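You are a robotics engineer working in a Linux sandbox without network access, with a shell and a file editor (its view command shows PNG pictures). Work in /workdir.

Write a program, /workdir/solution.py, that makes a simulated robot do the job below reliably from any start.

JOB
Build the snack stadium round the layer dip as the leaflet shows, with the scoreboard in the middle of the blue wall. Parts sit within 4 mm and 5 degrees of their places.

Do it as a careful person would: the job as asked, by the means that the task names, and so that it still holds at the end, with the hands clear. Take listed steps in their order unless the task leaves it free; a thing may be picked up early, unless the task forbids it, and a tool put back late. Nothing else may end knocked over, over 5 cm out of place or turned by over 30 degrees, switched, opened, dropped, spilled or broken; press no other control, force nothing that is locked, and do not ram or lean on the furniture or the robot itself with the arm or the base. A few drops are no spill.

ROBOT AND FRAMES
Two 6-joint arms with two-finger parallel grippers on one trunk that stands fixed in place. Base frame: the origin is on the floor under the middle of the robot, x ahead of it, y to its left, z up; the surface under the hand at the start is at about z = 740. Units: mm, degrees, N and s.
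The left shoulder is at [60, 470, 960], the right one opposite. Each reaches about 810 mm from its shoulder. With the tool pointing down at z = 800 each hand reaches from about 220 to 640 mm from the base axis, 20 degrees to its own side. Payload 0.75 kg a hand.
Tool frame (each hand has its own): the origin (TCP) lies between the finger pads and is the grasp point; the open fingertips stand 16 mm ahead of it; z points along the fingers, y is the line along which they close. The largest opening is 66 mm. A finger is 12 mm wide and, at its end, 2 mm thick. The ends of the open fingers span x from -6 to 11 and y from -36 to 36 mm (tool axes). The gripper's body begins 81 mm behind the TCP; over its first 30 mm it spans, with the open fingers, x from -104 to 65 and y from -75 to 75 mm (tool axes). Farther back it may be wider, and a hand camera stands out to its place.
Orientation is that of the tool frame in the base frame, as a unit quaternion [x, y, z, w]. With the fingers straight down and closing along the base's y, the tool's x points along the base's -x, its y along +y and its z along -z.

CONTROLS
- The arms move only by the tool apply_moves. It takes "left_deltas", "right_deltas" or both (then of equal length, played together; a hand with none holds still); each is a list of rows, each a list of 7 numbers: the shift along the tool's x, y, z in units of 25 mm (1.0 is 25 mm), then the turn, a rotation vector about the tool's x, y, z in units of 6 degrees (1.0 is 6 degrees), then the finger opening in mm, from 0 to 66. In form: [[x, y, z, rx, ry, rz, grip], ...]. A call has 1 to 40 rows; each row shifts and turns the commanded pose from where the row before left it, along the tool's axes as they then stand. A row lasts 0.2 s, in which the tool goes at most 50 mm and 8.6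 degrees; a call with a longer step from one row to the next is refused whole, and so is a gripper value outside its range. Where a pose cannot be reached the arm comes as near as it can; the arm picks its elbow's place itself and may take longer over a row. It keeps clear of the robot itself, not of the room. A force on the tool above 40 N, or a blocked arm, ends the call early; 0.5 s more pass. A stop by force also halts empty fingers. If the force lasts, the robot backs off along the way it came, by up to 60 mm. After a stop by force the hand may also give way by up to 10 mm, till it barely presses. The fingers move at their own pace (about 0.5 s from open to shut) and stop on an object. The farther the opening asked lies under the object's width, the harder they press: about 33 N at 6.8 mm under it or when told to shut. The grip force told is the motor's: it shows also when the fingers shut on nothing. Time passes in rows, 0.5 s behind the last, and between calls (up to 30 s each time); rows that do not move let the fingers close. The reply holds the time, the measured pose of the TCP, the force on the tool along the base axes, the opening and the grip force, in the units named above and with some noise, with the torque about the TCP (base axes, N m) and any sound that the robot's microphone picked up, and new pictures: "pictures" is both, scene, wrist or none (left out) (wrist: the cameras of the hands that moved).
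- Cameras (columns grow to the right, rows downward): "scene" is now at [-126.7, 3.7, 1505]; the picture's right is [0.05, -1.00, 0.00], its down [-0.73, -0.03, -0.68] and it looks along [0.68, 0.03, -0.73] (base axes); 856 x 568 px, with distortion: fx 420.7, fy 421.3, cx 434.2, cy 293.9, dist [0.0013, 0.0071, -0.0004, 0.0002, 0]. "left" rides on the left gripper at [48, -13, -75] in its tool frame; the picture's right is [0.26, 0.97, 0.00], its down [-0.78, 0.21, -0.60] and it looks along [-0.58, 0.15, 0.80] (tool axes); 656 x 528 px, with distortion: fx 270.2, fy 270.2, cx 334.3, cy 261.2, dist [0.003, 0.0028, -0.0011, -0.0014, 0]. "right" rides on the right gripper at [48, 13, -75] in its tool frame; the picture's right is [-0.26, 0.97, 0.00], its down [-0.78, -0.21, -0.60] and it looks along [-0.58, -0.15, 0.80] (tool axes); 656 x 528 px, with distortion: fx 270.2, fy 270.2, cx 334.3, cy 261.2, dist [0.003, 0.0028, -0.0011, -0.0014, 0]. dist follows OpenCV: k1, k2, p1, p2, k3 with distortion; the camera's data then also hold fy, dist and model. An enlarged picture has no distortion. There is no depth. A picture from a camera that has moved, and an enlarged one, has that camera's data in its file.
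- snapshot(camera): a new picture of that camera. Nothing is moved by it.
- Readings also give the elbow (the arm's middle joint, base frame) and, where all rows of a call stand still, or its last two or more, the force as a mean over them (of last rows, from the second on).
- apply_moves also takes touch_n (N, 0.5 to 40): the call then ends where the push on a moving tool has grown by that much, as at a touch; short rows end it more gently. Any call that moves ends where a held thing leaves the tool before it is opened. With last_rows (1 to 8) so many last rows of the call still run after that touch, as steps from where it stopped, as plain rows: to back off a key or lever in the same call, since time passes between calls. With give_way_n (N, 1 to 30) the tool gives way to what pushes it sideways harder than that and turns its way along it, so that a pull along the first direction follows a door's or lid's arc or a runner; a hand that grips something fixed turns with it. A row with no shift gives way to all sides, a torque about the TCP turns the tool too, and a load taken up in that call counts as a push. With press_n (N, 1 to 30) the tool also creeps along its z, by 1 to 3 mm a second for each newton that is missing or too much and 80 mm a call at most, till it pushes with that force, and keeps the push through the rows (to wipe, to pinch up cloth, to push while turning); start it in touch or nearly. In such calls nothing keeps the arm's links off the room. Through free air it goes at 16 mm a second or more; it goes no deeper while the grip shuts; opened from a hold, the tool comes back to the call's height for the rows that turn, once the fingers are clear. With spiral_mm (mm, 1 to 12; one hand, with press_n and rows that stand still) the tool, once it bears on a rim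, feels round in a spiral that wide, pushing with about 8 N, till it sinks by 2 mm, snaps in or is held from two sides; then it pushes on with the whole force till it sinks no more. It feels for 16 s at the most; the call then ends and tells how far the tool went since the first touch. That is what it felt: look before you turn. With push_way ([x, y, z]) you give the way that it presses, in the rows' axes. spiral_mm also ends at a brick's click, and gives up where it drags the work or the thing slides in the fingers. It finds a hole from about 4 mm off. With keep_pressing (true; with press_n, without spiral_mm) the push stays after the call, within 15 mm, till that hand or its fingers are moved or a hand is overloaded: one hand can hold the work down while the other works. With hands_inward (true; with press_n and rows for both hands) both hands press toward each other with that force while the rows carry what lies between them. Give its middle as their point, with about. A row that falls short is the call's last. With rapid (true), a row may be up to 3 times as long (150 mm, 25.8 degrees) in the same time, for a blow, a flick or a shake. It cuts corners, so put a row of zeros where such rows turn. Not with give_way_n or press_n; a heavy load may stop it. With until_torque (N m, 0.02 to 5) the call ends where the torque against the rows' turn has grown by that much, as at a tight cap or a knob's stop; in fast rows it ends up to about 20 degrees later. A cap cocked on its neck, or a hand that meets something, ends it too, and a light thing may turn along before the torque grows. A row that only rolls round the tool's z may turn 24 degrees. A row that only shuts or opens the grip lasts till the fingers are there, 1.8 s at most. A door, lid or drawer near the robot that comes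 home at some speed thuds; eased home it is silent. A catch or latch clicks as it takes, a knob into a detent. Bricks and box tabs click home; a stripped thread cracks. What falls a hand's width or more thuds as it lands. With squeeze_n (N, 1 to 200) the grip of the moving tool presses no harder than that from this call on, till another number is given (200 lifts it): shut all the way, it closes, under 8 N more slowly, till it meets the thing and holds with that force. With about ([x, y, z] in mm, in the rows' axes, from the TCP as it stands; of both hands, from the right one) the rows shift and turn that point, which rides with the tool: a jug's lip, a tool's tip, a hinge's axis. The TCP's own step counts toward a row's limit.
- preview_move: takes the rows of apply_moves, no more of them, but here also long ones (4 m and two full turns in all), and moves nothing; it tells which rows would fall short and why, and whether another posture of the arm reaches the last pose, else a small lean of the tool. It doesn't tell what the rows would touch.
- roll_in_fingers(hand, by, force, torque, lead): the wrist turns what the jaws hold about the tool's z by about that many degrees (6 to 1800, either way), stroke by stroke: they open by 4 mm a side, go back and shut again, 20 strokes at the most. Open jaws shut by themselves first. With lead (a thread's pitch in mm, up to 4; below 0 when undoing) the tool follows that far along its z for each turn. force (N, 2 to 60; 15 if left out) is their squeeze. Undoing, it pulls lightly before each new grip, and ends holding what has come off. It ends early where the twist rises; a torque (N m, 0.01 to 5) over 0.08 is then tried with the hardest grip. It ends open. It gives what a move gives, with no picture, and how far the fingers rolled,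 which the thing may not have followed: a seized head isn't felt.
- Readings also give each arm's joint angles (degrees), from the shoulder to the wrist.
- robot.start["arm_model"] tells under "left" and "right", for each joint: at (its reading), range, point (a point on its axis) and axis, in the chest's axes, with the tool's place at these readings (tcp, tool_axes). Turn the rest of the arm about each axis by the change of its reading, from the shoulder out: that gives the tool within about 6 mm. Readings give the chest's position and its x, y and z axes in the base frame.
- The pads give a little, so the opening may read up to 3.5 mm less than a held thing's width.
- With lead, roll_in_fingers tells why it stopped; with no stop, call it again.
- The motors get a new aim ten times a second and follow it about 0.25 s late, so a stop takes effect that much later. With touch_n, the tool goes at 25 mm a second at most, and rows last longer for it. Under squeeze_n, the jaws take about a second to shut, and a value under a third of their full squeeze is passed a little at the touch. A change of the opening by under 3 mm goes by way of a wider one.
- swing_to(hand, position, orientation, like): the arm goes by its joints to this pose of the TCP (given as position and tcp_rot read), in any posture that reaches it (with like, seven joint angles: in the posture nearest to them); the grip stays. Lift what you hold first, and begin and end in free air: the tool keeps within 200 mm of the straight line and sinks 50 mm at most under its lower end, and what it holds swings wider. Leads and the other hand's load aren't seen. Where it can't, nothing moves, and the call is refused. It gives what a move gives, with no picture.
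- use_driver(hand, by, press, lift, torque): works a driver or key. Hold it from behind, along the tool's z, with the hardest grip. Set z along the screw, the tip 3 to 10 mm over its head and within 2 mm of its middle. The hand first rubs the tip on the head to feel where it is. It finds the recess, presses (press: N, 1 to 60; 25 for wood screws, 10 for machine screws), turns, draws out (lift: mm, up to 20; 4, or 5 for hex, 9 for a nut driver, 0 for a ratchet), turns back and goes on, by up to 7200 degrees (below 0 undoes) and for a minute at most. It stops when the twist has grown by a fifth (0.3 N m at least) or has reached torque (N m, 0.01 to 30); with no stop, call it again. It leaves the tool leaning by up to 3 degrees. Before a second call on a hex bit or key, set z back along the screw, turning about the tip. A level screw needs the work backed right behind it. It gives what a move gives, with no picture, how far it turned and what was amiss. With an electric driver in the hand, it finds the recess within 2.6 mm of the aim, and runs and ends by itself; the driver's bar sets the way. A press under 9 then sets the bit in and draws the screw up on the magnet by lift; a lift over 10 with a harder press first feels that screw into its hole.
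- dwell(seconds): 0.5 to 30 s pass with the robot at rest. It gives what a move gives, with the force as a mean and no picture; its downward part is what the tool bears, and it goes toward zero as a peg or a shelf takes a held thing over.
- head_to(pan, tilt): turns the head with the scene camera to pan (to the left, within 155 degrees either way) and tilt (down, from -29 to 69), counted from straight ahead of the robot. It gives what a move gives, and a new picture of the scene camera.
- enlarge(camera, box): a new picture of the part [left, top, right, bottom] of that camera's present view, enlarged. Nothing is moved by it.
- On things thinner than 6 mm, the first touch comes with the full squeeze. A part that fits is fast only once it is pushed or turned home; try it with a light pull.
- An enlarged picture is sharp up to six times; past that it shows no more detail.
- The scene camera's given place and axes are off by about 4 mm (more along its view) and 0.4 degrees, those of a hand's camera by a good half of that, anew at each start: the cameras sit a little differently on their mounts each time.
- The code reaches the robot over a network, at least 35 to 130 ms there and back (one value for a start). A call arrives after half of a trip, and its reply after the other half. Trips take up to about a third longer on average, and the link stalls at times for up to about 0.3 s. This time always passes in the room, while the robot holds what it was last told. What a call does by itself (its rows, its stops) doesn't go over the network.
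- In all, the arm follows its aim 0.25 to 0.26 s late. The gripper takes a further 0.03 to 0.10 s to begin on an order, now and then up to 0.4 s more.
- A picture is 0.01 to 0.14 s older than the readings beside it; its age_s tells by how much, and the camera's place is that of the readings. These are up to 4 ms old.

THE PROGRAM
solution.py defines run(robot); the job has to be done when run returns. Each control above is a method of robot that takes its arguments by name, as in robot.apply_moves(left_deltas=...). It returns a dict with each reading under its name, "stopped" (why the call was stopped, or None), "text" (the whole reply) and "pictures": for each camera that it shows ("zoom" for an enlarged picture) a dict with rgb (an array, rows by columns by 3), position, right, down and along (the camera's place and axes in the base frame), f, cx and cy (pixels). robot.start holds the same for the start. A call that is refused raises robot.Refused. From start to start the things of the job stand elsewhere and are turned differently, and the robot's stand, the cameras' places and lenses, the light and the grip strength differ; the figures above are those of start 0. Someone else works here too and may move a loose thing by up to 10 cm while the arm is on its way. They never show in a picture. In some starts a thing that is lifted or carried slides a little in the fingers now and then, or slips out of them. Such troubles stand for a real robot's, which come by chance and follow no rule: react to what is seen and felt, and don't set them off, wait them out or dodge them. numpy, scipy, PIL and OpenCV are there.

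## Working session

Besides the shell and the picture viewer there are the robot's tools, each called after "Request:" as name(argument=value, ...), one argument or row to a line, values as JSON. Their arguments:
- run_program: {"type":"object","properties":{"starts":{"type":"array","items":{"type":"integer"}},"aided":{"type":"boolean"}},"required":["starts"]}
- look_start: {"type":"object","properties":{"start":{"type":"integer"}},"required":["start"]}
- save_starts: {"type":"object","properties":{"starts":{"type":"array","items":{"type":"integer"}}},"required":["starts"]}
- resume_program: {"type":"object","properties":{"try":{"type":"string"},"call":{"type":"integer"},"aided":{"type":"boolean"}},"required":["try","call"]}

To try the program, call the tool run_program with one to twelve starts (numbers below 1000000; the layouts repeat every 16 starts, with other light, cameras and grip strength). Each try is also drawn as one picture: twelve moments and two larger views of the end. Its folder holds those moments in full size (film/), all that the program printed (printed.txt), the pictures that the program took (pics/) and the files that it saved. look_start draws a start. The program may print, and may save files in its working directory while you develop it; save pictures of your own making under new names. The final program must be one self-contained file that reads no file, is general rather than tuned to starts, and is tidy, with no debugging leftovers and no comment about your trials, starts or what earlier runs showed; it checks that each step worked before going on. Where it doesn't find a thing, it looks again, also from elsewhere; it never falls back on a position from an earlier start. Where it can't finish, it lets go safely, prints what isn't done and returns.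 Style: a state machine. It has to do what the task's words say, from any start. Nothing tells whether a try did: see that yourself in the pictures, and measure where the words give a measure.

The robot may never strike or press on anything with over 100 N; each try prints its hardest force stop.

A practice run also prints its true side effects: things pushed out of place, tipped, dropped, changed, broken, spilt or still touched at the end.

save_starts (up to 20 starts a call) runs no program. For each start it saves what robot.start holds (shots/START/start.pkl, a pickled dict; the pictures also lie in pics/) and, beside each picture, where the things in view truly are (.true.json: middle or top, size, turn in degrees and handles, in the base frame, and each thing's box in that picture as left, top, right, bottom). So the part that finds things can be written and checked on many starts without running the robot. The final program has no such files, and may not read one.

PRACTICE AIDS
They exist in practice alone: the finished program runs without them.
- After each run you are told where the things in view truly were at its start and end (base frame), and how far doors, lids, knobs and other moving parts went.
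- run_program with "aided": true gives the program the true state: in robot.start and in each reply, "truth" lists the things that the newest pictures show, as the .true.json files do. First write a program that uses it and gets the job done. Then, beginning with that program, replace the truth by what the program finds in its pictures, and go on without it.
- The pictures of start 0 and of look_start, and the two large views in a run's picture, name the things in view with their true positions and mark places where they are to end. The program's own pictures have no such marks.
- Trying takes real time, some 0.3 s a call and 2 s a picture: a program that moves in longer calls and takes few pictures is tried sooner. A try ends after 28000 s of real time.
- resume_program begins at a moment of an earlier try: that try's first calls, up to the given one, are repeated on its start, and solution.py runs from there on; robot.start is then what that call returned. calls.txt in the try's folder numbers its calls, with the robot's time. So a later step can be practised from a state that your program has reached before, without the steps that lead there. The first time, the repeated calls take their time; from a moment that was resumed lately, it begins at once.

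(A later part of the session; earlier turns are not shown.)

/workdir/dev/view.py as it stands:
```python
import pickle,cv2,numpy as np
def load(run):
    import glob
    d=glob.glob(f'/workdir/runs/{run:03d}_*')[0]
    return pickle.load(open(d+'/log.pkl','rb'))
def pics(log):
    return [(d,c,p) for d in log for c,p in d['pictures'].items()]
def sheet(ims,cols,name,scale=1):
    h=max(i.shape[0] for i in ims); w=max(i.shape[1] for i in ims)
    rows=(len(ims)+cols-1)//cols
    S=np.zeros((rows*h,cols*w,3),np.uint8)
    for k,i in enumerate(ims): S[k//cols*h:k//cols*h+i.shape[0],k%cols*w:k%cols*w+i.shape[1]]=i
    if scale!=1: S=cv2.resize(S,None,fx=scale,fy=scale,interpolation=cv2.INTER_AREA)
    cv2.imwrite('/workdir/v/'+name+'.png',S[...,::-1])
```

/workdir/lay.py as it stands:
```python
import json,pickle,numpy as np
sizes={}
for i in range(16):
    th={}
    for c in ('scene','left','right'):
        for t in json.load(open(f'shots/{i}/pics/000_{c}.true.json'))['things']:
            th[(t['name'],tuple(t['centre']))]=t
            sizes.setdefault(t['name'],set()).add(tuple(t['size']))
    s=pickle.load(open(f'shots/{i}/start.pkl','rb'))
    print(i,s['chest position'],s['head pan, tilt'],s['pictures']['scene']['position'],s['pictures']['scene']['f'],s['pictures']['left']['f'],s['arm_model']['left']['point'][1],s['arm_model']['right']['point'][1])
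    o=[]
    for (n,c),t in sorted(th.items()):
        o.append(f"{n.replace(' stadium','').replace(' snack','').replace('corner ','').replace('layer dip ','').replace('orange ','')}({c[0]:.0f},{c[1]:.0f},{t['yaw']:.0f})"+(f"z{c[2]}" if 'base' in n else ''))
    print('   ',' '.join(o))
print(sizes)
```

```bash
cd /workdir; cat src/p4*.py src/p5*.py
```

```text
# ---------------------------------------------------------------------------
# The arms' kinematics
# ---------------------------------------------------------------------------

TOOL_AXES = np.array([[0.0, 0, 1], [0, 1, 0], [-1, 0, 0]])
JOINTS = [0, 1, 3, 4, 5, 6]


def turn_about(axis, angle):
    """Rotations about x, y or z for an angle or an array of angles."""
    one, two = (axis + 1) % 3, (axis + 2) % 3
    result = np.zeros(np.shape(angle) + (3, 3))
    result[..., axis, axis] = 1
    result[..., one, one] = result[..., two, two] = np.cos(angle)
    result[..., two, one] = np.sin(angle)
    result[..., one, two] = -np.sin(angle)
    return result


class Linkage:
    """Waist, shoulder, elbow, forearm roll, wrist pitch and twist, in radians."""

    def __init__(self, start, hand):
        model = start["arm_model"][hand]
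        chest = pose(start["chest position"], np.array(start["chest axes"]).T)
        points = carry(chest, model["point"])
        self.shoulder, elbow, wrist = points[1], points[3], points[5]
        self.home = chest @ pose(model["tcp"], Rotation.from_matrix(np.array(model["tool_axes"]).T).as_matrix())
        self.upper = np.linalg.norm(elbow - self.shoulder)
        self.fore = np.linalg.norm(wrist - elbow)
        self.hand = np.linalg.norm(self.home[:3, 3] - wrist)
        side = np.sign(model["axis"][0][2])
        self.sign = np.array([side, 1, 1, side, 1, side])
        self.kink = np.arcsin((elbow - self.shoulder)[2] / self.upper) + model["at"][1] * DEG
        self.limits = np.sort(np.array(model["range"])[JOINTS] * self.sign[:, None]) * DEG

    def angles(self, reading):
        return np.array(reading)[JOINTS] * self.sign * DEG

    def links(self, q):
        """The tool's pose, and a point on each joint's axis with that axis."""
        waist = turn_about(2, q[0])
        upper = waist @ turn_about(1, q[1] - self.kink)
        fore = waist @ turn_about(1, q[1] + q[2] - np.pi / 2)
        rolled = fore @ turn_about(0, q[3])
        pitched = rolled @ turn_about(1, q[4])
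        elbow = self.shoulder + self.upper * upper[:, 0]
        wrist = elbow + self.fore * fore[:, 0]
        tool = pose(wrist + self.hand * pitched[:, 0], pitched @ turn_about(0, q[5]) @ TOOL_AXES)
        points = np.array([self.shoulder, self.shoulder, elbow, wrist, wrist, wrist])
        return tool, points, np.array([Z, waist[:, 1], waist[:, 1], fore[:, 0], rolled[:, 1], pitched[:, 0]])

    def forward(self, q):
        return self.links(q)[0]

    def jacobian(self, q, at=None):
        tool, points, axes = self.links(q)
        return np.vstack([np.cross(axes, (tool[:3, 3] if at is None else at) - points).T, axes.T])

    def solve(self, tool):
        """Joint angles for a pose or an array of poses; NaN where the arm is too short."""
        reach = tool[..., :3, 3] - self.hand * tool[..., :3, 2] - self.shoulder
        out, up = np.hypot(reach[..., 0], reach[..., 1]), reach[..., 2]
        span = np.hypot(out, up)
        cosine = (self.upper ** 2 + span ** 2 - self.fore ** 2) / (2 * self.upper * span)
        rise = np.arctan2(up, out) + np.arccos(np.where(np.abs(cosine) < 1, cosine, np.nan))
        dip = np.arctan2(self.upper * np.sin(rise) - up, out - self.upper * np.cos(rise))
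        waist = np.arctan2(reach[..., 1], reach[..., 0])
        fore = turn_about(2, waist) @ turn_about(1, dip)
        rest = np.swapaxes(fore, -1, -2) @ tool[..., :3, :3] @ TOOL_AXES.T
        return np.stack([waist, self.kink - rise, dip + np.pi / 2 - self.kink + rise,
                         np.arctan2(rest[..., 1, 0], -rest[..., 2, 0]),
                         np.arccos(np.clip(rest[..., 0, 0], -1, 1)),
                         np.arctan2(rest[..., 0, 1], rest[..., 0, 2])], -1)

    def read(self, reply, hand):
        """The joint angles that best agree with all of a reply's rounded readings."""
        told = self.angles(reply[hand + "_joint angles"])
        tool = pose(reply[hand + "_position"], Rotation.from_quat(reply[hand + "_tcp_rot"]).as_matrix())
        weight = np.r_[np.full(3, 1 / 0.1), np.full(3, 1 / (0.05 * DEG))]
        rows = np.vstack([self.jacobian(told) * weight[:, None], np.eye(6) / (0.04 * DEG)])
        miss = np.r_[twist_between(self.forward(told), tool) * weight, np.zeros(6)]
        return told + np.linalg.lstsq(rows, miss, rcond=None)[0]


def tool_turn(heading, tilt=0.0):
    """Fingers down, closing across the heading, and swung towards the heading by the tilt."""
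    return turn_about(2, np.multiply(heading, DEG)) @ turn_about(1, np.multiply(tilt, -DEG)) @ np.diag([-1.0, 1, -1])


def row_between(a, b, grip):
    step = inverse(a) @ b
    return [*(step[:3, 3] / 25).tolist(), *(rotation_vector(step) / DEG / 6).tolist(), float(grip)]


# ---------------------------------------------------------------------------
# The gripper's outline, in the tool's frame
# ---------------------------------------------------------------------------

# Sections through a finger: z, its range in x, and its range in y outside the pad.
FINGER = np.array([[16.5, -3, 7, 0, 2.5], [-10, -11, 13.5, 0.5, 12], [-40, -20, 21, 2.5, 24],
                   [-50, -25, 28, 3, 28], [-57, -27, 29, 3.5, 30], [-65, -24, 23, 4, 33],
                   [-80, -23, 21, 4, 40]])


def corners_of(block):
    return np.array(list(itertools.product(*np.transpose(block))), float)


def finger_pieces(width):
    """Convex pieces of both fingers, each as the eight corners of a warped box."""
    return [np.array([(x, side * (width / 2 + y), z) for z, *spans in pair for x in spans[:2] for y in spans[2:]])
            for side in (-1, 1) for pair in zip(FINGER, FINGER[1:])]


def body_pieces(side):
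    """The rail, the neck, the bulky mount and the hand camera."""
    blocks = ([(-37, -77, -103), (29, 77, -74)], [(-38, -28, -215), (24, 28, -103)],
              [(-113, -25, -143), (-38, 25, -95)], [(29, -side * 1, -94), (63, -side * 26, -71)])
    return [corners_of(block) for block in blocks]


def skin_of(piece, step):
    """Points on the faces of a warped box."""
    cube = piece.reshape(2, 2, 2, 3)
    ends = []
    for axis in range(3):
        share = np.linspace(0, 1, int(np.linalg.norm(np.diff(cube, axis=axis), axis=-1).max() / step) + 2)
        ends.append(np.column_stack([1 - share, share]))
    points = np.einsum("ai,bj,ck,ijkl->abcl", *ends, cube)
    outer = np.ones(points.shape[:3], bool)
    outer[1:-1, 1:-1, 1:-1] = False
    return points[outer]

# ---------------------------------------------------------------------------
# An arm: its calibration, its friction and its moves
# ---------------------------------------------------------------------------

# Expected sizes of the joints' offsets, their sag for each N m, and the camera's slip on its mount.
ERROR_SIZES = np.r_[np.array([1, 1, 1.5, 2, 2, 2]) * DEG, np.array([0, 0.1, 0.2, 0.4, 0.4, 0]) * DEG,
                    np.full(3, 1.5), np.full(3, 0.2 * DEG)]
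ROW_LIMIT = (49.0, 8.4)
FINEST_STEP = np.array([0.015, 0.015, 0.02, 0.04, 0.04, 0.08]) * DEG


class Arm:
    def __init__(self, robot, hand):
        self.robot, self.hand = robot, hand
        self.side = 1 if hand == "left" else -1
        self.linkage = Linkage(robot.start, hand)
        first = Picture(robot.start["pictures"][hand])
        self.white = first.white
        self.mount = inverse(self.linkage.home) @ first.told
        self.errors = np.zeros(len(ERROR_SIZES))
        self.grip = 66.0
        self.load = 0.0
        self.note(robot.start)
        self.aim = self.q.copy()
        self.learned = np.zeros((2, 6))

    def note(self, reply):
        self.reply = reply
        self.q = self.linkage.read(reply, self.hand)
        self.width = reply[self.hand + "_gripper_width"]

    def torques(self, q):
        """The pull of gravity on each joint, in N m."""
        tool, points, axes = self.linkage.links(q)
        masses = ((0.4 * points[1] + 0.6 * points[2], 0.8, 2), (0.5 * (points[2] + points[3]), 0.85, 3),
                  (points[3] + 80 * tool[:3, 2], 0.85, 6), (tool[:3, 3], self.load, 6))
        result = np.zeros(6)
        for place, mass, count in masses:
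            lever = place - points[:count]
            result[:count] += (lever[:, 0] * axes[:count, 1] - lever[:, 1] * axes[:count, 0]) * mass * 9.81e-3
        return result

    def bend(self, q, errors):
        return errors[:6] + errors[6:12] * self.torques(q)

    def pose_at(self, q, errors=None):
        """Where the tool truly is when the motors read q."""
        return self.linkage.forward(q + self.bend(q, self.errors if errors is None else errors))

    def angles_for(self, tool):
        q = self.linkage.solve(tool)
        return q - self.bend(q - self.errors[:6], self.errors)

    @property
    def tool(self):
        return self.pose_at(self.q)

    def eye(self, errors=None):
        """The camera's pose in the tool's frame."""
        return nudged(self.mount, (self.errors if errors is None else errors)[12:])

    def motors_of(self, picture):
        return self.linkage.solve(picture.told @ inverse(self.mount))

    def band(self, q):
        """How far the aim must lie below and above each joint for it to move."""
        pull = self.torques(q)
        half = np.array([0.14, 0.12 + 0.10 * abs(pull[1]), 0.40, 0.2, 0.2, 0.16])
        middle = -pull * np.array([0, 0.04, 0.04, 0.1, 0.1, 0])
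        return np.array([middle - half, middle + half]) * DEG + self.learned

    def sync(self, q):
        """Swing to these angles, which also makes the robot's aim known."""
        tool = self.linkage.forward(q)
        like = np.insert(q * self.linkage.sign / DEG, 2, 0.0)
        self.note(self.robot.swing_to(hand=self.hand, position=tool[:3, 3].tolist(), like=like.tolist(),
                                      orientation=Rotation.from_matrix(tool[:3, :3]).as_quat().tolist()))
        self.aim = q.copy()

    def rows(self, aims):
        rows, last = [], self.aim
        for aim in aims:
            count = 1
            while True:
                tools = [self.linkage.forward(q) for q in np.linspace(last, aim, count + 1)]
                if all((np.array(gap_between(a, b)) < ROW_LIMIT).all() for a, b in zip(tools, tools[1:])):
                    break
                count += 1
            rows += [row_between(a, b, self.grip) for a, b in zip(tools, tools[1:])]
            last = aim
        return rows

    def send(self, aims, pictures=None, **options):
        """Play aims for the joints; returns why the robot stopped early, if it did."""
        rows = self.rows(aims)
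        while rows:
            part, rows = rows[:40], rows[40:]
            self.note(self.robot.apply_moves(**{self.hand + "_deltas": part}, **options,
                                             pictures=pictures if pictures and not rows else "none"))
            stopped = self.reply["stopped"]
            if stopped:
                print(f"{self.hand} arm stopped: {stopped}")
                self.sync(self.q + self.band(self.q).mean(0))
                return stopped
        self.aim = aims[-1].copy()
        return None

    def follow(self, path, learn=True, **options):
        """Go through joint angles, with the aim leading each joint by its friction."""
        start, aims = self.q, []
        last, lead, way = self.q, self.aim - self.q, np.zeros(6)
        for q in path:
            low, high = self.band(q)
            moving = np.abs(q - last) > FINEST_STEP
            way, last = np.where(moving, np.sign(q - last), way), np.where(moving, q, last)
            lead = np.where(way > 0, high, np.where(way < 0, low, lead))
            aims.append(last + lead)
        stopped = self.send(aims, **options)
        if learn and not stopped:
            stuck = (self.q - start) * way < FINEST_STEP / 2
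            short = np.clip(last - self.q + stuck * way * FINEST_STEP, -0.5 * DEG, 0.5 * DEG)
            self.learned += np.array([way < 0, way > 0]) * short
        return stopped

    def paced(self, corners, speed=1.0):
        """Rows along a line through joint angles that start and end gently."""
        corners = np.array([self.q, *corners])
        fine = np.concatenate([np.linspace(a, b, 8, endpoint=False) for a, b in zip(corners, corners[1:])]
                              + [corners[-1:]])
        tools = [self.linkage.forward(q) for q in fine]
        steps = [(np.array(gap_between(a, b)) / ROW_LIMIT).max() / 0.85 for a, b in zip(tools, tools[1:])]
        run = np.r_[0, np.cumsum(steps)] + 1e-9 * np.arange(len(fine))
        marks = [run[-1]]
        while marks[-1] > 0:
            marks.append(marks[-1] - min(speed, 0.03 + 1.2 * (run[-1] - marks[-1]), 0.25 + 0.5 * marks[-1]))
        return np.column_stack([np.interp(marks[-2::-1] + marks[:1], run, joint) for joint in fine.T])

    def swing(self, corners, speed=1.0, **options):
        return self.follow(self.paced(corners, speed), **options)

    def line(self, tool, speed=0.3, **options):
        """Go straight to a pose."""
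        start = self.tool
        twist = twist_between(start, tool)
        count = int(np.linalg.norm(twist[:3]) / 15) + 1
        return self.swing([self.angles_for(nudged(start, twist * k / count)) for k in range(1, count + 1)],
                          speed, **options)

    def settle(self, tool, tip=(0, 0, 0), tolerance=0.4, tries=5):
        """Correct in free air till a point of the tool is in its place."""
        goal = self.angles_for(tool)
        for _ in range(tries):
            miss = np.linalg.norm(carry(self.tool, tip) - carry(tool, tip))
            if miss < tolerance and gap_between(self.tool, tool)[1] < tolerance:
                return True
            self.swing([goal], 0.2)
        return False


def calibrate(views, base, freedom=spread(8, (0.05, 0.05, 1))):
    """Fit the arms' errors and the base's pose to views: (arm, angles, camera in the base's frame, covariance)."""
    arms = list(dict.fromkeys(view[0] for view in views))
    size = len(ERROR_SIZES)
    slack = np.diag(np.r_[np.full(3, 0.2), np.full(3, 0.05 * DEG)] ** 2)
    weights = [np.linalg.inv(np.linalg.cholesky(view[3] + slack)) for view in views]

    def errors_in(values, arm):
        return values[6 + arms.index(arm) * size:][:size] * ERROR_SIZES

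    def misses(values):
        place = nudged(base, freedom @ values[:6])
        parts = []
        for (arm, q, camera, _), weight in zip(views, weights):
            errors = errors_in(values, arm)
            parts.append(weight @ twist_between(arm.pose_at(q, errors) @ arm.eye(errors), place @ camera))
        return np.concatenate(parts + [values])

    values = least_squares(misses, np.zeros(6 + size * len(arms)), max_nfev=12).x
    for arm in arms:
        arm.errors = errors_in(values, arm)
    return nudged(base, freedom @ values[:6]), np.linalg.norm(misses(values)[:6 * len(views)].reshape(-1, 6), axis=1)
```

```bash
cd /workdir; cat dev/lib.py dev/e5.py dev/mk.sh
```

```text
import glob,pickle,sys,time,json
for _f in sorted(glob.glob('/workdir/src/p*.py')):
    exec(compile(open(_f).read(),_f,'exec'))
from view import load,pics,sheet
np.set_printoptions(precision=2,suppress=True,linewidth=200)
def draw(pic,sights,scale=1,crop=None):
    im=cv2.resize(pic.rgb,None,fx=scale,fy=scale,interpolation=cv2.INTER_CUBIC)
    hid=cv2.resize(pic.hidden,None,fx=scale,fy=scale,interpolation=cv2.INTER_NEAREST)
    cs,_=cv2.findContours((hid>0).astype(np.uint8),cv2.RETR_LIST,cv2.CHAIN_APPROX_SIMPLE); cv2.drawContours(im,cs,-1,(0,120,255),1)
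    for s in sights:
        if s.picture is not pic or not s.count: continue
        sup=getattr(s,'support',np.zeros(s.count))
        if len(sup)!=s.count: sup=np.zeros(s.count)
        for p,w in zip(s.pixels,sup):
            q=((p+0.5)*scale-0.5)*16
            cv2.circle(im,(int(q[0]),int(q[1])),18,(0,255,0) if w>0.5 else (255,0,255),-1,cv2.LINE_AA,4)
    if crop is not None: im=im[int(crop[1]*scale):int(crop[3]*scale),int(crop[0]*scale):int(crop[2]*scale)]
    return im
def faces(sights,solids=(),fixed=(),sig=1.0,verbose=True):
    """joint LSQ of face offsets and frames"""
    frames=list(dict.fromkeys(f for s in sights for f in s.frame.chain+s.picture.camera.chain if len(f.value)))
    keys={};rows=[];O=[];M=[];Js=[]
    for s in sights:
        s.lay_out([(a.boxes,f.world) for a,f in solids if f is not s.frame])
        if not s.count: continue
        o,m=s.find_edges(5,3);O.append(o);M.append(m);Js.append(s.jacobian(frames))
        sh=s.shape;R=s.frame.world[:3,:3]
        for i,g in zip(s.index,s.gradient):
            r={}
            g=g@R
            if sh.kind[i]==ROD:
                r[(sh.colour,'rod',float(sh.radius[i]))]=np.linalg.norm(g)
                for ax in range(3):
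                    if abs(sh.along[i][ax])<0.5 and abs(sh.point[i][ax])>0.1:
                        r[(sh.colour,'rodpos'+'xyz'[ax],round(abs(float(sh.point[i][ax])),2))]=g[ax]*np.sign(sh.point[i][ax])
            else:
                for N in (sh.first[i],sh.second[i]):
                    ax=int(np.argmax(abs(N)));d=round(float(sh.point[i]@N+sh.radius[i]),2)
                    k=(sh.colour,'xyz'[ax] if abs(N[ax])>0.999 else 'o',d)
                    r[k]=r.get(k,0)+g@N
            for k in r:
                if k[1:] not in fixed: keys.setdefault(k,len(keys))
            rows.append(r)
    F=np.zeros((len(rows),len(keys)))
    for i,r in enumerate(rows):
        for k,v in r.items():
            if k in keys: F[i,keys[k]]=v*sig
    J=np.vstack(Js);v0=np.concatenate([f.value for f in frames])
    O=np.vstack(O)+(J@v0)[:,None]
    v,C,sup=polish(np.hstack([J,F]),O,np.vstack(M),np.ones(len(J)),np.r_[v0,np.zeros(len(keys))])
    n=len(v0)
    if verbose:
        print('support',sup.mean())
        for k in sorted(keys): 
            i=keys[k]; print('  ',k,'->',round(k[2]+v[n+i]*sig,2),'+-',round(np.sqrt(C[n+i,n+i])*sig,2),'n',int((F[:,i]!=0).sum()))
    return v
def loadrun(n,s):
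    d=f'/workdir/runs/{n:03d}_start{s}'
    return (*pickle.load(open(d+'/log.pkl','rb')),pickle.load(open(d+'/extra.pkl','rb')))
def arms_of(st,ex=None):
    rb=type('R',(),{'start':st});A={h:Arm(rb,h) for h in('left','right')}
    if ex is not None:
        for h in A: A[h].errors[:18]=ex['errors'][h]
    return A


import pickle,traceback
np.set_printoptions(precision=2,suppress=True,linewidth=200)
def run(robot):
    A={h:Arm(robot,h) for h in('left','right')};L,R=A['left'],A['right']
    log=[];lag=[];extra={}
    for a in A.values():
        def wrap(a=a,old=a.send):
            def send(aims,**o):
                q0=a.q.copy();r=old(aims,**o);lag.append((a.hand,np.array(aims),q0,a.q.copy(),a.load,a.reply['time'],a.reply[a.hand+'_wrist_force'],r));return r
            a.send=send
        wrap()
    def keep(tag,r,a=None):
        log.append(dict(tag=tag,pictures={k:dict(v) for k,v in r['pictures'].items()},hand=a and a.hand,q={h:b.q.copy() for h,b in A.items()},width={h:b.width for h,b in A.items()},truth=r.get('truth')))
    def park(a): return a.linkage.solve(pose((330,640*a.side,1100),tool_turn(0)))
    T={}
    def learn(r):
        d={}
        for t in r.get('truth') or []: d.setdefault(t['name'],[]).append(t)
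        T.update(d)
    def tp(name,i=0):
        t=T[name][i];return upright(*t['centre'][:2],740,t['yaw'])
    def zoom(c,tag,size=60,a=None):
        pp=Picture(log[0]['pictures']['scene']);pp.camera=Frame(extra['scene']);u,v=pp.pixels(c)
        u=np.clip(u,size,855-size);v=np.clip(v,size*.66,567-size*.66)
        keep(tag,robot.enlarge(camera='scene',box=[int(u-size),int(v-size*.66),int(u+size),int(v+size*.66)]),a)
    def look(a,tag,size=70,c=None):
        a.send([a.aim],pictures='wrist');keep(tag,a.reply,a);zoom(a.tool[:3,3] if c is None else c,tag,size,a)
    def status(a,tag,goal=None):
        print(tag,a.hand,'t',a.reply['time'],'at',a.tool[:3,3],'w',a.width,'gf',a.reply[a.hand+'_grip_force'],'F',a.reply[a.hand+'_wrist_force'],'' if goal is None else twist_between(goal,a.tool)*[1,1,1,57.3,57.3,57.3])
    def truth(name):
        t=log[-1]['truth'] or []
        print('   truth',[(x['centre'],x.get('yaw'),{k:v for k,v in x.items() if k not in('name','centre','yaw','size','box')}) for x in t if x['name']==name])
    def ang(a,t):
        q=a.angles_for(t)
        assert np.isfinite(q).all(),('unreachable',t[:3,3])
        return q
    def high(a,t):
        t=t.copy();t[2,3]=max(t[2,3],990)
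        for i in range(60):
            q=a.angles_for(t)
            if np.isfinite(q).all() and q[2]>35*DEG: return q
            t[:2,3]+=unit(a.linkage.shoulder[:2]-t[:2,3])*8
    def go(a,t): a.swing([high(a,a.tool),high(a,t),ang(a,t)])
    def grip(a,w): a.grip=w;a.send([a.aim]*3)
    def pick(a,g,opening,tag,up=60,lift=None):
        a.grip=opening;go(a,shifted(g,Z*up));a.settle(shifted(g,Z*up),tolerance=1);look(a,tag+' hover')
        a.line(shifted(g,Z*25));a.settle(shifted(g,Z*25));status(a,tag+' above',shifted(g,Z*25))
        a.line(g,0.15);status(a,tag+' down',g);a.settle(g,tolerance=.8,tries=2);look(a,tag+' down')
        grip(a,0);status(a,tag+' shut',g);look(a,tag+' shut')
        a.line(shifted(g,Z*(lift or up)),.2);status(a,tag+' lifted',shifted(g,Z*(lift or up)));look(a,tag+' lifted',90)
    def put(a,g,opening,tag,name,up=60,depth=10,tip=(0,0,0)):
        go(a,shifted(g,Z*up));a.settle(shifted(g,Z*up),tolerance=1);look(a,tag+' over',90);truth(name)
        h=shifted(g,Z*(depth+4));a.line(h);a.settle(h,tip,.3,8);status(a,tag+' near',h);look(a,tag+' near');truth(name)
        for dz in np.arange(depth+1,-7,-3.):
            h=shifted(g,Z*dz);a.follow([ang(a,h)],learn=False);status(a,f'{tag} dz {dz}',h)
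        look(a,tag+' in');truth(name)
        grip(a,opening);a.line(shifted(a.tool,Z*up));look(a,tag+' done');truth(name)
    def main():
        learn(robot.start)
        for a in A.values(): a.sync(park(a))
        BASE=base_shape()
        r=robot.snapshot(camera='scene');keep('scene',r);learn(r);white=white_of(r['pictures']['scene']['rgb'])
        base=tp('stadium base');extra['scene']=Picture(r['pictures']['scene']).told
        zoom(base[:3,3],'base',130)
        sp=Picture(log[-1]['pictures']['zoom'],white);sp.camera=Frame(sp.told,spread(5,.5));fit([Sight(sp,BASE,Frame(base),most=900)],rounds=4)
        extra['scene']=sp.camera.local
        zoom(carry(base,(230,250,90)),'leaflet',130)
        zoom(carry(base,(330,0,20)),'right',130)
        zoom(carry(base,(-330,0,20)),'left',160)
        views=[]
        for a in A.values():
            aim=carry(base,(-a.side*60,0,21));az=np.degrees(np.arctan2(*(aim-a.linkage.shoulder)[1::-1]))
            for hd,tilt,dist,u in ((0,0,200,120),(60,15,190,90),(-60,20,190,90),(0,35,220,0),(-115*a.side,-10,170,120),(90*a.side,0,170,140),(0,10,270,40)):
                Rm=tool_turn(az+hd,tilt);lk=Rm@unit(np.array([-.2,0,1]))
                p=carry(base,(-a.side*u,-20,21))-lk*dist
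                for i in range(40):
                    q=a.linkage.solve(pose(p,Rm))
                    if np.isfinite(q).all() and q[2]>35*DEG: break
                    p[:2]+=unit(a.linkage.shoulder[:2]-p[:2])*8
                a.swing([q],pictures='wrist');keep('cal',a.reply,a)
                pic=Picture(a.reply['pictures'][a.hand],a.white);pic.camera=Frame(pic.told,spread(7,2.5))
                pic.hidden=cv2.dilate((pic.rgb.max(2)<55).astype(np.uint8),np.ones((7,7)))
                s=Sight(pic,BASE,Frame(base),most=400);fit([s],rounds=4)
                if s.agreement>.8: views.append((a,a.motors_of(pic),inverse(base)@pic.camera.local,pic.camera.covariance))
            a.swing([park(a)])
        b2,res=calibrate(views,base,spread(.3,(.02,.02,.3)));print('cal',twist_between(base,b2)*[1,1,1,57.3,57.3,57.3],res)
        base=b2;extra.update(base=b2,errors={h:a.errors for h,a in A.items()})
        key=tuple(int(round(v)) for v in T['layer dip dish'][0]['centre'][:2])
        def facing(p):
            return p if abs(wrapped(yaw_of(p)+90))<90 else p@upright(yaw=180)
        if key==(341,-340):
            a=R;P=np.array([400,-230,1100.])
            for w,lst in ((66,((0,30),(45,30),(90,0),(135,0),(170,0),(100,50),(60,0),(20,0),(-45,0),(-90,0),(10,75),(90,85))),(10,((0,30),(90,0),(90,85)))):
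                a.grip=w
                for hd,tilt in lst:
                    q=a.angles_for(pose(P,tool_turn(hd,tilt)))
                    if np.isfinite(q).all() and (q>a.linkage.limits[:,0]).all() and (q<a.linkage.limits[:,1]).all():
                        a.swing([q]);zoom(carry(a.tool,(0,0,-70)),f'sil {w} {hd} {tilt}',150,a)
            a.grip=66;a.swing([park(a)])
            for pl,pr,tilt in (((380,260,960),(400,-200,900),0),((600,200,960),(590,-130,880),35),((300,400,920),(330,-380,900),0)):
                for a,p,hd in ((L,pl,-20),(R,pr,20)):
                    t=pose(p,tool_turn(hd,tilt));go(a,t)
                    for d in ((0,0,0),(0,0,-20),(1,0,-20),(1,-1,-20),(0,0,-23),(0,1,-20)):
                        g=shifted(t,d);a.line(g);e=[twist_between(g,a.tool)[:3]]
                        for k in range(3):
                            if not a.settle(g,tolerance=.3,tries=1): e.append(twist_between(g,a.tool)[:3])
                        print(a.hand,d,*e)
                    a.swing([high(a,a.tool),park(a)])
        if key==(337,-281):
            g=base@pose((0,-125,21+10),tool_turn(0,0));g=base@pose((0,-125,21+10),tool_turn(0,15)) if not np.isfinite(L.angles_for(g)).all() else g
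            a=L;a.grip=55;go(a,shifted(g,Z*50));a.settle(shifted(g,Z*50),tolerance=1);a.line(g,.15);status(a,'rim',g);look(a,'rim');grip(a,0);status(a,'rim shut',g)
            for d in (15,30,45,60,75):
                h=shifted(g,-X*d);a.line(h,.1,learn=False);status(a,f'drag {d}',h)
            look(a,'dragged',150);truth('stadium base');learn(log[-1])
            grip(a,55);a.line(shifted(a.tool,Z*60));a.swing([high(a,a.tool),park(a)])
            r=robot.snapshot(camera='scene');keep('scene',r);learn(r);base=tp('stadium base');print(T['stadium base'])
        if key in((337,-281),(344,-410)):
            G=pose((72.5,0,54),tool_turn(90,20));p=facing(tp('layer dip dish'))
            pick(R,p@G,26,'dish',lift=25);truth('layer dip dish');R.send([R.aim]*15);look(R,'dish wait',90);truth('layer dip dish');status(R,'dish wait')
            R.line(shifted(p@G,Z*80));put(R,base@upright(z=13)@G,26,'dish','layer dip dish')
            R.swing([high(R,R.tool),park(R)])
        if key==(341,-371):
            G=pose((50,0,36),tool_turn(180,35));p=facing(tp('red snack tray'))
            pick(R,p@G,62,'red');truth('red snack tray');put(R,base@upright(0,-84,13)@G,56,'red','red snack tray')
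            G=pose((93.7,0,46),tool_turn(90,30));p=facing(tp('blue snack tray'))
            pick(R,p@G,16,'blue');truth('blue snack tray');put(R,base@upright(0,84,13)@G,14,'blue','blue snack tray')
            G=pose((0,0,36),tool_turn(180,0));p=facing(tp('black snack tray'))
            pick(R,p@G,62,'black');truth('black snack tray');put(R,base@upright(127,0,13,90)@G@upright(),56,'black','black snack tray') if 0 else put(R,base@upright(127,0,13,-90)@G,56,'black','black snack tray')
        if key==(357,-399):
            p=tp('blue stadium wall');p[2,3]=746
            G=pose((-100,0,59),tool_turn(0,40))
            pick(L,p@G,22,'wall',up=50,lift=85);L.send([L.aim]*15);look(L,'wall wait',130);truth('blue stadium wall')
            M=upright(330,0,900,-90);go(L,M@G);L.settle(M@G);look(L,'wall meet',130,M[:3,3]);truth('blue stadium wall')
            G2=pose((100,0,59),tool_turn(180,40))
            R.grip=26;go(R,shifted(M@G2,Z*50));look(R,'wall meet2',130,M[:3,3])
            for s in (60,30,0,-30,-50):
                h=M@pose((s,0,110),tool_turn(180,40));print(s,robot.preview_move(right_deltas=[row_between(R.linkage.forward(R.aim),R.linkage.forward(ang(R,h)),26)])['text'][:400])
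            R.line(M@G2,.2);R.settle(M@G2,tolerance=1,tries=2);grip(R,0);status(R,'take',M@G2);look(R,'wall both',130,M[:3,3])
            grip(L,26);L.line(shifted(L.tool,Z*50));look(R,'wall taken',130,M[:3,3]);truth('blue stadium wall');L.swing([high(L,L.tool),park(L)])
            R.send([R.aim]*15);look(R,'wall wait2',130,M[:3,3]);truth('blue stadium wall')
        if key==(350,-372):
            p=min((tp('corner post',i) for i in range(len(T['corner post']))),key=lambda p:np.linalg.norm(p[:2,3]-(416,530)))
            p=p@upright(yaw=-90*round(yaw_of(p)/90));G=pose((0,0,70),tool_turn(0,20))
            pick(L,p@G,46,'post',up=50,lift=70);put(L,base@upright(-163,-120,13,0)@G,40,'post','corner post',tip=carry(inverse(G),(0,0,0)))
            p=facing(tp('goal post'));p[2,3]=745;G=pose((0,0,78),tool_turn(90,20))
            pick(L,p@G,30,'goal',up=60,lift=60);put(L,base@upright(-90,0,6)@G,24,'goal','goal post',depth=16,tip=carry(inverse(G),(0,0,0)))
    try: main()
    except Exception: traceback.print_exc();print(traceback.format_exc())
    pickle.dump((robot.start,log),open('log.pkl','wb'))
    pickle.dump(dict(extra,lag=lag),open('extra.pkl','wb'))
#!/bin/bash
cd /workdir; cat src/p*.py "$@" > solution.py
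```

View /workdir/start0/pics/000_scene.png

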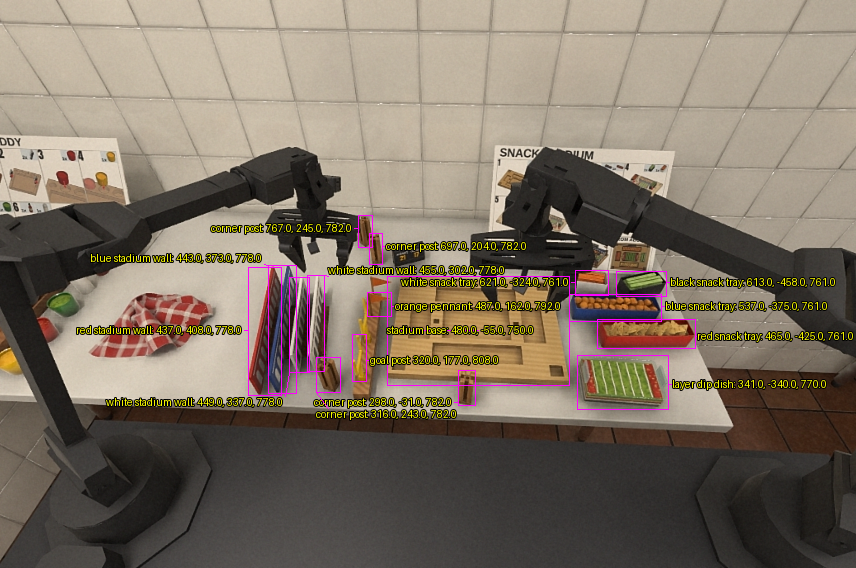

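```bash
cd /workdir; python3 lay.py; ls runs/002_start0/pics runs/004_start0/pics | head -150; cat dev/view.py; ls v
```

```text
0 [-0.1, -0.1, 960.0] [2.7, 47.2] [-126.7    3.7 1505. ] 420.7 270.2 [60.0, 470.0, 0.0] [60.0, -470.0, 0.0]
    black tray(613,-458,-72) blue tray(537,-375,-90) blue wall(443,373,10) post(298,-31,171) post(316,243,163) post(697,204,99) post(767,245,46) goal post(320,177,-88) dish(341,-340,-92) pennant(487,162,-87) red tray(465,-425,-87) red wall(437,408,10) stadium base(480,-55,-90)z750.0 white tray(621,-324,-99) white wall(449,337,10) white wall(455,302,10)
1 [0.1, 0.0, 960.0] [14.3, 47.4] [-129.4   19.8 1504.7] 428.5 270.2 [60.0, 470.0, 0.0] [60.0, -470.0, 0.0]
    black tray(610,-356,-95) blue tray(530,-279,-88) blue wall(452,500,-10) post(444,347,-82) post(640,429,-179) post(661,142,45) post(733,180,33) goal post(378,279,-90) dish(337,-281,-84) pennant(544,257,-90) red tray(446,-263,-89) red wall(458,535,-10) stadium base(480,45,-90)z750.0 white tray(613,-233,-93) white wall(439,429,-10) white wall(445,464,-10)
2 [0.0, 0.0, 960.0] [-7.3, 42.4] [-123.5  -10.8 1511.9] 366.1 270.2 [60.0, 470.0, 0.0] [60.0, -470.0, 0.0]
    black tray(628,-453,-87) blue tray(552,-374,-92) blue wall(488,408,-12) post(297,171,-7) post(325,284,52) post(609,262,-139) post(658,158,89) goal post(365,198,-91) dish(344,-410,90) pennant(530,172,-91) red tray(463,-395,-95) red wall(495,443,-12) stadium base(484,-67,-88)z750.0 white tray(619,-333,-92) white wall(473,338,-12) white wall(481,373,-12)
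3 [-0.1, -0.0, 960.0] [-0.7, 44.7] [-1.2450e+02 -1.0000e+00  1.5087e+03] 442.0 270.2 [60.0, 470.0, 0.0] [60.0, -470.0, 0.0]
    black tray(603,-406,-91) blue tray(535,-371,-89) blue wall(497,432,-3) post(292,87,-38) post(315,246,-7) post(341,517,139) post(695,210,-41) goal post(396,226,-88) dish(341,-371,-82) pennant(563,210,-88) red tray(458,-330,-97) red wall(499,468,-3) stadium base(480,-22,-91)z750.0 white tray(616,-275,-90) white wall(493,360,-3) white wall(495,396,-3)
4 [0.1, 0.1, 960.0] [-6.8, 53.0] [-132.6   -8.8 1497.2] 428.0 270.2 [60.0, 470.0, 0.0] [60.0, -470.0, 0.0]
    black tray(617,-574,-89) blue tray(531,-540,99) blue wall(479,273,5) post(289,11,-33) post(336,180,-64) post(540,428,122) post(715,139,-52) goal post(320,88,-91) dish(352,-537,-104) pennant(485,63,-91) red tray(458,-475,-90) red wall(475,309,5) stadium base(480,-160,-89)z750.0 white tray(611,-417,-92) white wall(482,237,5) white wall(485,201,5)
5 [0.0, 0.1, 960.0] [3.5, 54.4] [-133.6    4.5 1495.4] 420.9 270.2 [60.0, 470.0, 0.0] [60.0, -470.0, 0.0]
    black tray(616,-455,-100) blue tray(525,-398,-89) blue wall(438,356,-8) post(301,36,-65) post(397,460,-115) post(561,503,-91) post(622,190,39) goal post(320,177,-86) dish(357,-399,-75) pennant(487,165,-86) red tray(458,-375,-90) red wall(443,391,-8) stadium base(480,-55,-90)z750.0 white tray(604,-325,-87) white wall(428,284,-8) white wall(433,320,-8)
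6 [0.0, -0.1, 959.9] [1.7, 41.8] [-122.4    2.5 1512.8] 353.6 270.2 [60.0, 470.0, 0.0] [60.0, -470.0, 0.0]
    black tray(612,-374,-87) blue tray(532,-323,-91) blue wall(515,472,-10) post(310,347,79) post(352,408,27) post(384,599,-148) post(674,131,6) goal post(386,291,-92) dish(348,-341,84) pennant(551,262,-92) red tray(464,-325,-91) red wall(522,508,-10) stadium base(445,32,-88)z750.0 white tray(616,-225,-90) white wall(502,402,-10) white wall(509,437,-10)
7 [0.0, -0.1, 960.0] [5.0, 59.4] [-139.3    5.9 1489.2] 391.1 270.2 [60.0, 470.0, 0.0] [60.0, -470.0, 0.0]
    black tray(570,-415,-90) blue tray(495,-314,-88) blue wall(436,410,1) post(286,269,-94) post(415,535,174) post(563,291,-97) post(728,247,-171) goal post(386,210,-82) dish(320,-306,-89) pennant(554,211,-82) red tray(423,-359,-90) red wall(436,446,1) stadium base(430,-5,-90)z750.0 white tray(569,-284,-96) white wall(437,374,1) white wall(438,338,1)
8 [-0.0, -0.0, 960.0] [-3.7, 43.4] [-123.7   -5.3 1510.5] 418.7 270.2 [60.0, 470.0, 0.0] [60.0, -470.0, 0.0]
    black tray(615,-475,-83) blue tray(539,-386,-88) blue wall(464,360,4) post(290,2,7) post(466,496,-132) post(528,491,-1) post(657,138,-16) goal post(357,227,-98) dish(346,-386,-84) pennant(519,182,-98) red tray(460,-367,-98) red wall(461,396,4) stadium base(480,-55,-90)z750.0 white tray(616,-328,-91) white wall(466,324,4) white wall(468,288,4)
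9 [0.1, -0.0, 959.9] [7.6, 56.7] [-136.6    9.3 1492.5] 377.6 270.2 [60.0, 470.0, 0.0] [60.0, -470.0, 0.0]
    black tray(618,-451,-88) blue tray(532,-390,-88) blue wall(499,366,-3) post(296,-32,88) post(310,58,99) post(327,270,-80) post(527,498,-15) goal post(324,188,-91) dish(357,-345,-89) pennant(490,161,-91) red tray(461,-431,-91) red wall(501,402,-3) stadium base(499,-63,-92)z750.0 white tray(603,-333,-90) white wall(496,294,-3) white wall(497,330,-3)
10 [0.0, -0.1, 960.0] [1.9, 56.4] [-135.8    2.3 1492.8] 416.7 270.2 [60.0, 470.0, 0.0] [60.0, -470.0, 0.0]
    black tray(620,-454,-92) blue tray(517,-410,-88) blue wall(559,361,-10) post(310,80,-157) post(319,254,128) post(375,243,62) post(681,-41,59) goal post(375,186,-92) dish(342,-410,87) pennant(540,159,-92) red tray(443,-398,-87) red wall(566,397,-10) stadium base(490,-69,-90)z750.0 white tray(603,-324,-94) white wall(546,291,-10) white wall(553,326,-10)
11 [0.0, 0.0, 960.2] [6.1, 58.1] [-138.     7.4 1490.8] 387.2 270.2 [60.0, 470.0, 0.0] [60.0, -470.0, 0.0]
    black tray(624,-463,-90) blue tray(537,-375,-90) blue wall(499,376,-8) post(340,289,102) post(419,478,137) post(620,250,-3) post(683,58,-76) goal post(370,179,-90) dish(326,-375,-90) pennant(536,157,-90) red tray(446,-355,-109) red wall(505,412,-8) stadium base(480,-55,-90)z750.0 white tray(620,-330,-87) white wall(489,305,-8) white wall(494,341,-8)
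12 [0.0, -0.1, 959.9] [1.2, 49.9] [-129.1    1.6 1501.3] 424.3 270.2 [60.0, 470.0, 0.0] [60.0, -470.0, 0.0]
    black tray(627,-473,-85) blue tray(537,-375,-90) blue wall(450,387,0) post(288,145,155) post(411,254,-127) post(416,530,99) post(627,234,9) goal post(391,181,-90) dish(350,-372,-95) pennant(557,158,-90) red tray(466,-395,-85) red wall(450,423,0) stadium base(493,-59,-89)z750.0 white tray(614,-331,-103) white wall(450,315,0) white wall(450,351,0)
13 [0.1, -0.1, 960.0] [-3.4, 55.6] [-134.9   -4.3 1493.9] 361.6 270.2 [60.0, 470.0, 0.0] [60.0, -470.0, 0.0]
    black tray(613,-457,-89) blue tray(539,-390,-88) blue wall(485,328,-17) post(313,121,-32) post(314,-74,-159) post(598,500,55) post(702,243,90) goal post(370,179,-90) dish(365,-345,-92) pennant(536,156,-90) red tray(390,-499,3) red wall(495,362,-17) stadium base(503,-67,-90)z750.0 white tray(605,-329,-89) white wall(464,259,-17) white wall(474,293,-17)
14 [0.1, -0.1, 960.0] [6.6, 46.4] [-126.5    9.2 1506.2] 401.5 270.2 [60.0, 470.0, 0.0] [60.0, -470.0, 0.0]
    black tray(567,-422,-91) blue tray(487,-325,-90) blue wall(488,401,-13) post(299,305,80) post(302,450,-61) post(337,543,57) post(607,98,131) goal post(293,237,-87) dish(312,-339,-83) pennant(460,222,-87) red tray(422,-344,-89) red wall(496,436,-13) stadium base(426,-12,-91)z750.0 white tray(556,-282,-96) white wall(471,331,-13) white wall(480,366,-13)
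15 [0.0, 0.0, 960.0] [0.0, 48.0] [-127.4    0.  1503.9] 425.7 270.2 [60.0, 470.0, 0.0] [60.0, -470.0, 0.0]
    black tray(668,-385,-104) blue tray(587,-325,-90) blue wall(556,436,-4) post(351,164,100) post(358,272,61) post(441,536,-134) post(717,132,84) goal post(437,240,-92) dish(408,-326,81) pennant(602,211,-92) red tray(521,-333,-91) red wall(558,472,-4) stadium base(530,-5,-90)z750.0 white tray(669,-258,-78) white wall(551,365,-4) white wall(554,400,-4)
{'stadium base': {(370.0, 284.0, 21.0)}, 'layer dip dish': {(150.0, 90.0, 60.0)}, 'red snack tray': {(190.0, 46.0, 42.0)}, 'blue snack tray': {(190.0, 46.0, 42.0)}, 'white snack tray': {(100.0, 46.0, 42.0)}, 'black snack tray': {(100.0, 46.0, 42.0)}, 'red stadium wall': {(310.0, 6.0, 65.0)}, 'blue stadium wall': {(310.0, 6.0, 65.0)}, 'white stadium wall': {(224.0, 6.0, 65.0)}, 'corner post': {(26.0, 26.0, 84.0)}, 'goal post': {(12.0, 62.0, 125.0)}, 'orange pennant': {(48.0, 5.0, 95.0)}}
runs/002_start0/pics:
000_left.json
000_left.png
000_right.json
000_right.png
000_scene.json
000_scene.png
004_scene.json
004_scene.png
005_zoom.json
005_zoom.png
006_zoom.json
006_zoom.png
007_zoom.json
007_zoom.png
008_zoom.json
008_zoom.png
009_zoom.json
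009_zoom.png
010_zoom.json
010_zoom.png
011_zoom.json
011_zoom.png
012_zoom.json
012_zoom.png
013_zoom.json
013_zoom.png
014_zoom.json
014_zoom.png
015_zoom.json
015_zoom.png
016_zoom.json
016_zoom.png
017_zoom.json
017_zoom.png

runs/004_start0/pics:
000_left.json
000_left.png
000_right.json
000_right.png
000_scene.json
000_scene.png
004_scene.json
004_scene.png
005_zoom.json
005_zoom.png
008_right.json
008_right.png
011_right.json
011_right.png
013_right.json
013_right.png
015_right.json
015_right.png
018_right.json
018_right.png
021_right.json
021_right.png
023_right.json
023_right.png
026_right.json
026_right.png
028_right.json
028_right.png
030_right.json
030_right.png
033_right.json
033_right.png
035_right.json
035_right.png
038_right.json
038_right.png
040_right.json
040_right.png
043_right.json
043_right.png
045_right.json
045_right.png
048_right.json
048_right.png
050_right.json
050_right.png
052_right.json
052_right.png
056_right.json
056_right.png
058_right.json
058_right.png
060_right.json
060_right.png
063_right.json
063_right.png
065_right.json
065_right.png
067_right.json
067_right.png
086_left.json
086_left.png
087_zoom.json
087_zoom.png
089_left.json
089_left.png
090_zoom.json
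090_zoom.png
092_left.json
092_left.png
093_zoom.json
093_zoom.png
096_left.json
096_left.png
097_zoom.json
097_zoom.png
099_left.json
099_left.png
100_zoom.json
100_zoom.png
102_left.json
102_left.png
103_zoom.json
103_zoom.png
106_left.json
106_left.png
107_zoom.json
107_zoom.png
109_left.json
109_left.png
110_zoom.json
110_zoom.png
import pickle,cv2,numpy as np
def load(run):
    import glob
    d=glob.glob(f'/workdir/runs/{run:03d}_*')[0]
    return pickle.load(open(d+'/log.pkl','rb'))
def pics(log):
    return [(d,c,p) for d in log for c,p in d['pictures'].items()]
def sheet(ims,cols,name,scale=1):
    h=max(i.shape[0] for i in ims); w=max(i.shape[1] for i in ims)
    rows=(len(ims)+cols-1)//cols
    S=np.zeros((rows*h,cols*w,3),np.uint8)
    for k,i in enumerate(ims): S[k//cols*h:k//cols*h+i.shape[0],k%cols*w:k%cols*w+i.shape[1]]=i
    if scale!=1: S=cv2.resize(S,None,fx=scale,fy=scale,interpolation=cv2.INTER_AREA)
    cv2.imwrite('/workdir/v/'+name+'.png',S[...,::-1])
a.png
b.png
close.png
fing.png
hull.png
inhand.png
leaf.png
mask.png
sc0.png
sc1.png
sc2.png
sc3.png
sil.png
walk.png
z1.png
z2.png
```

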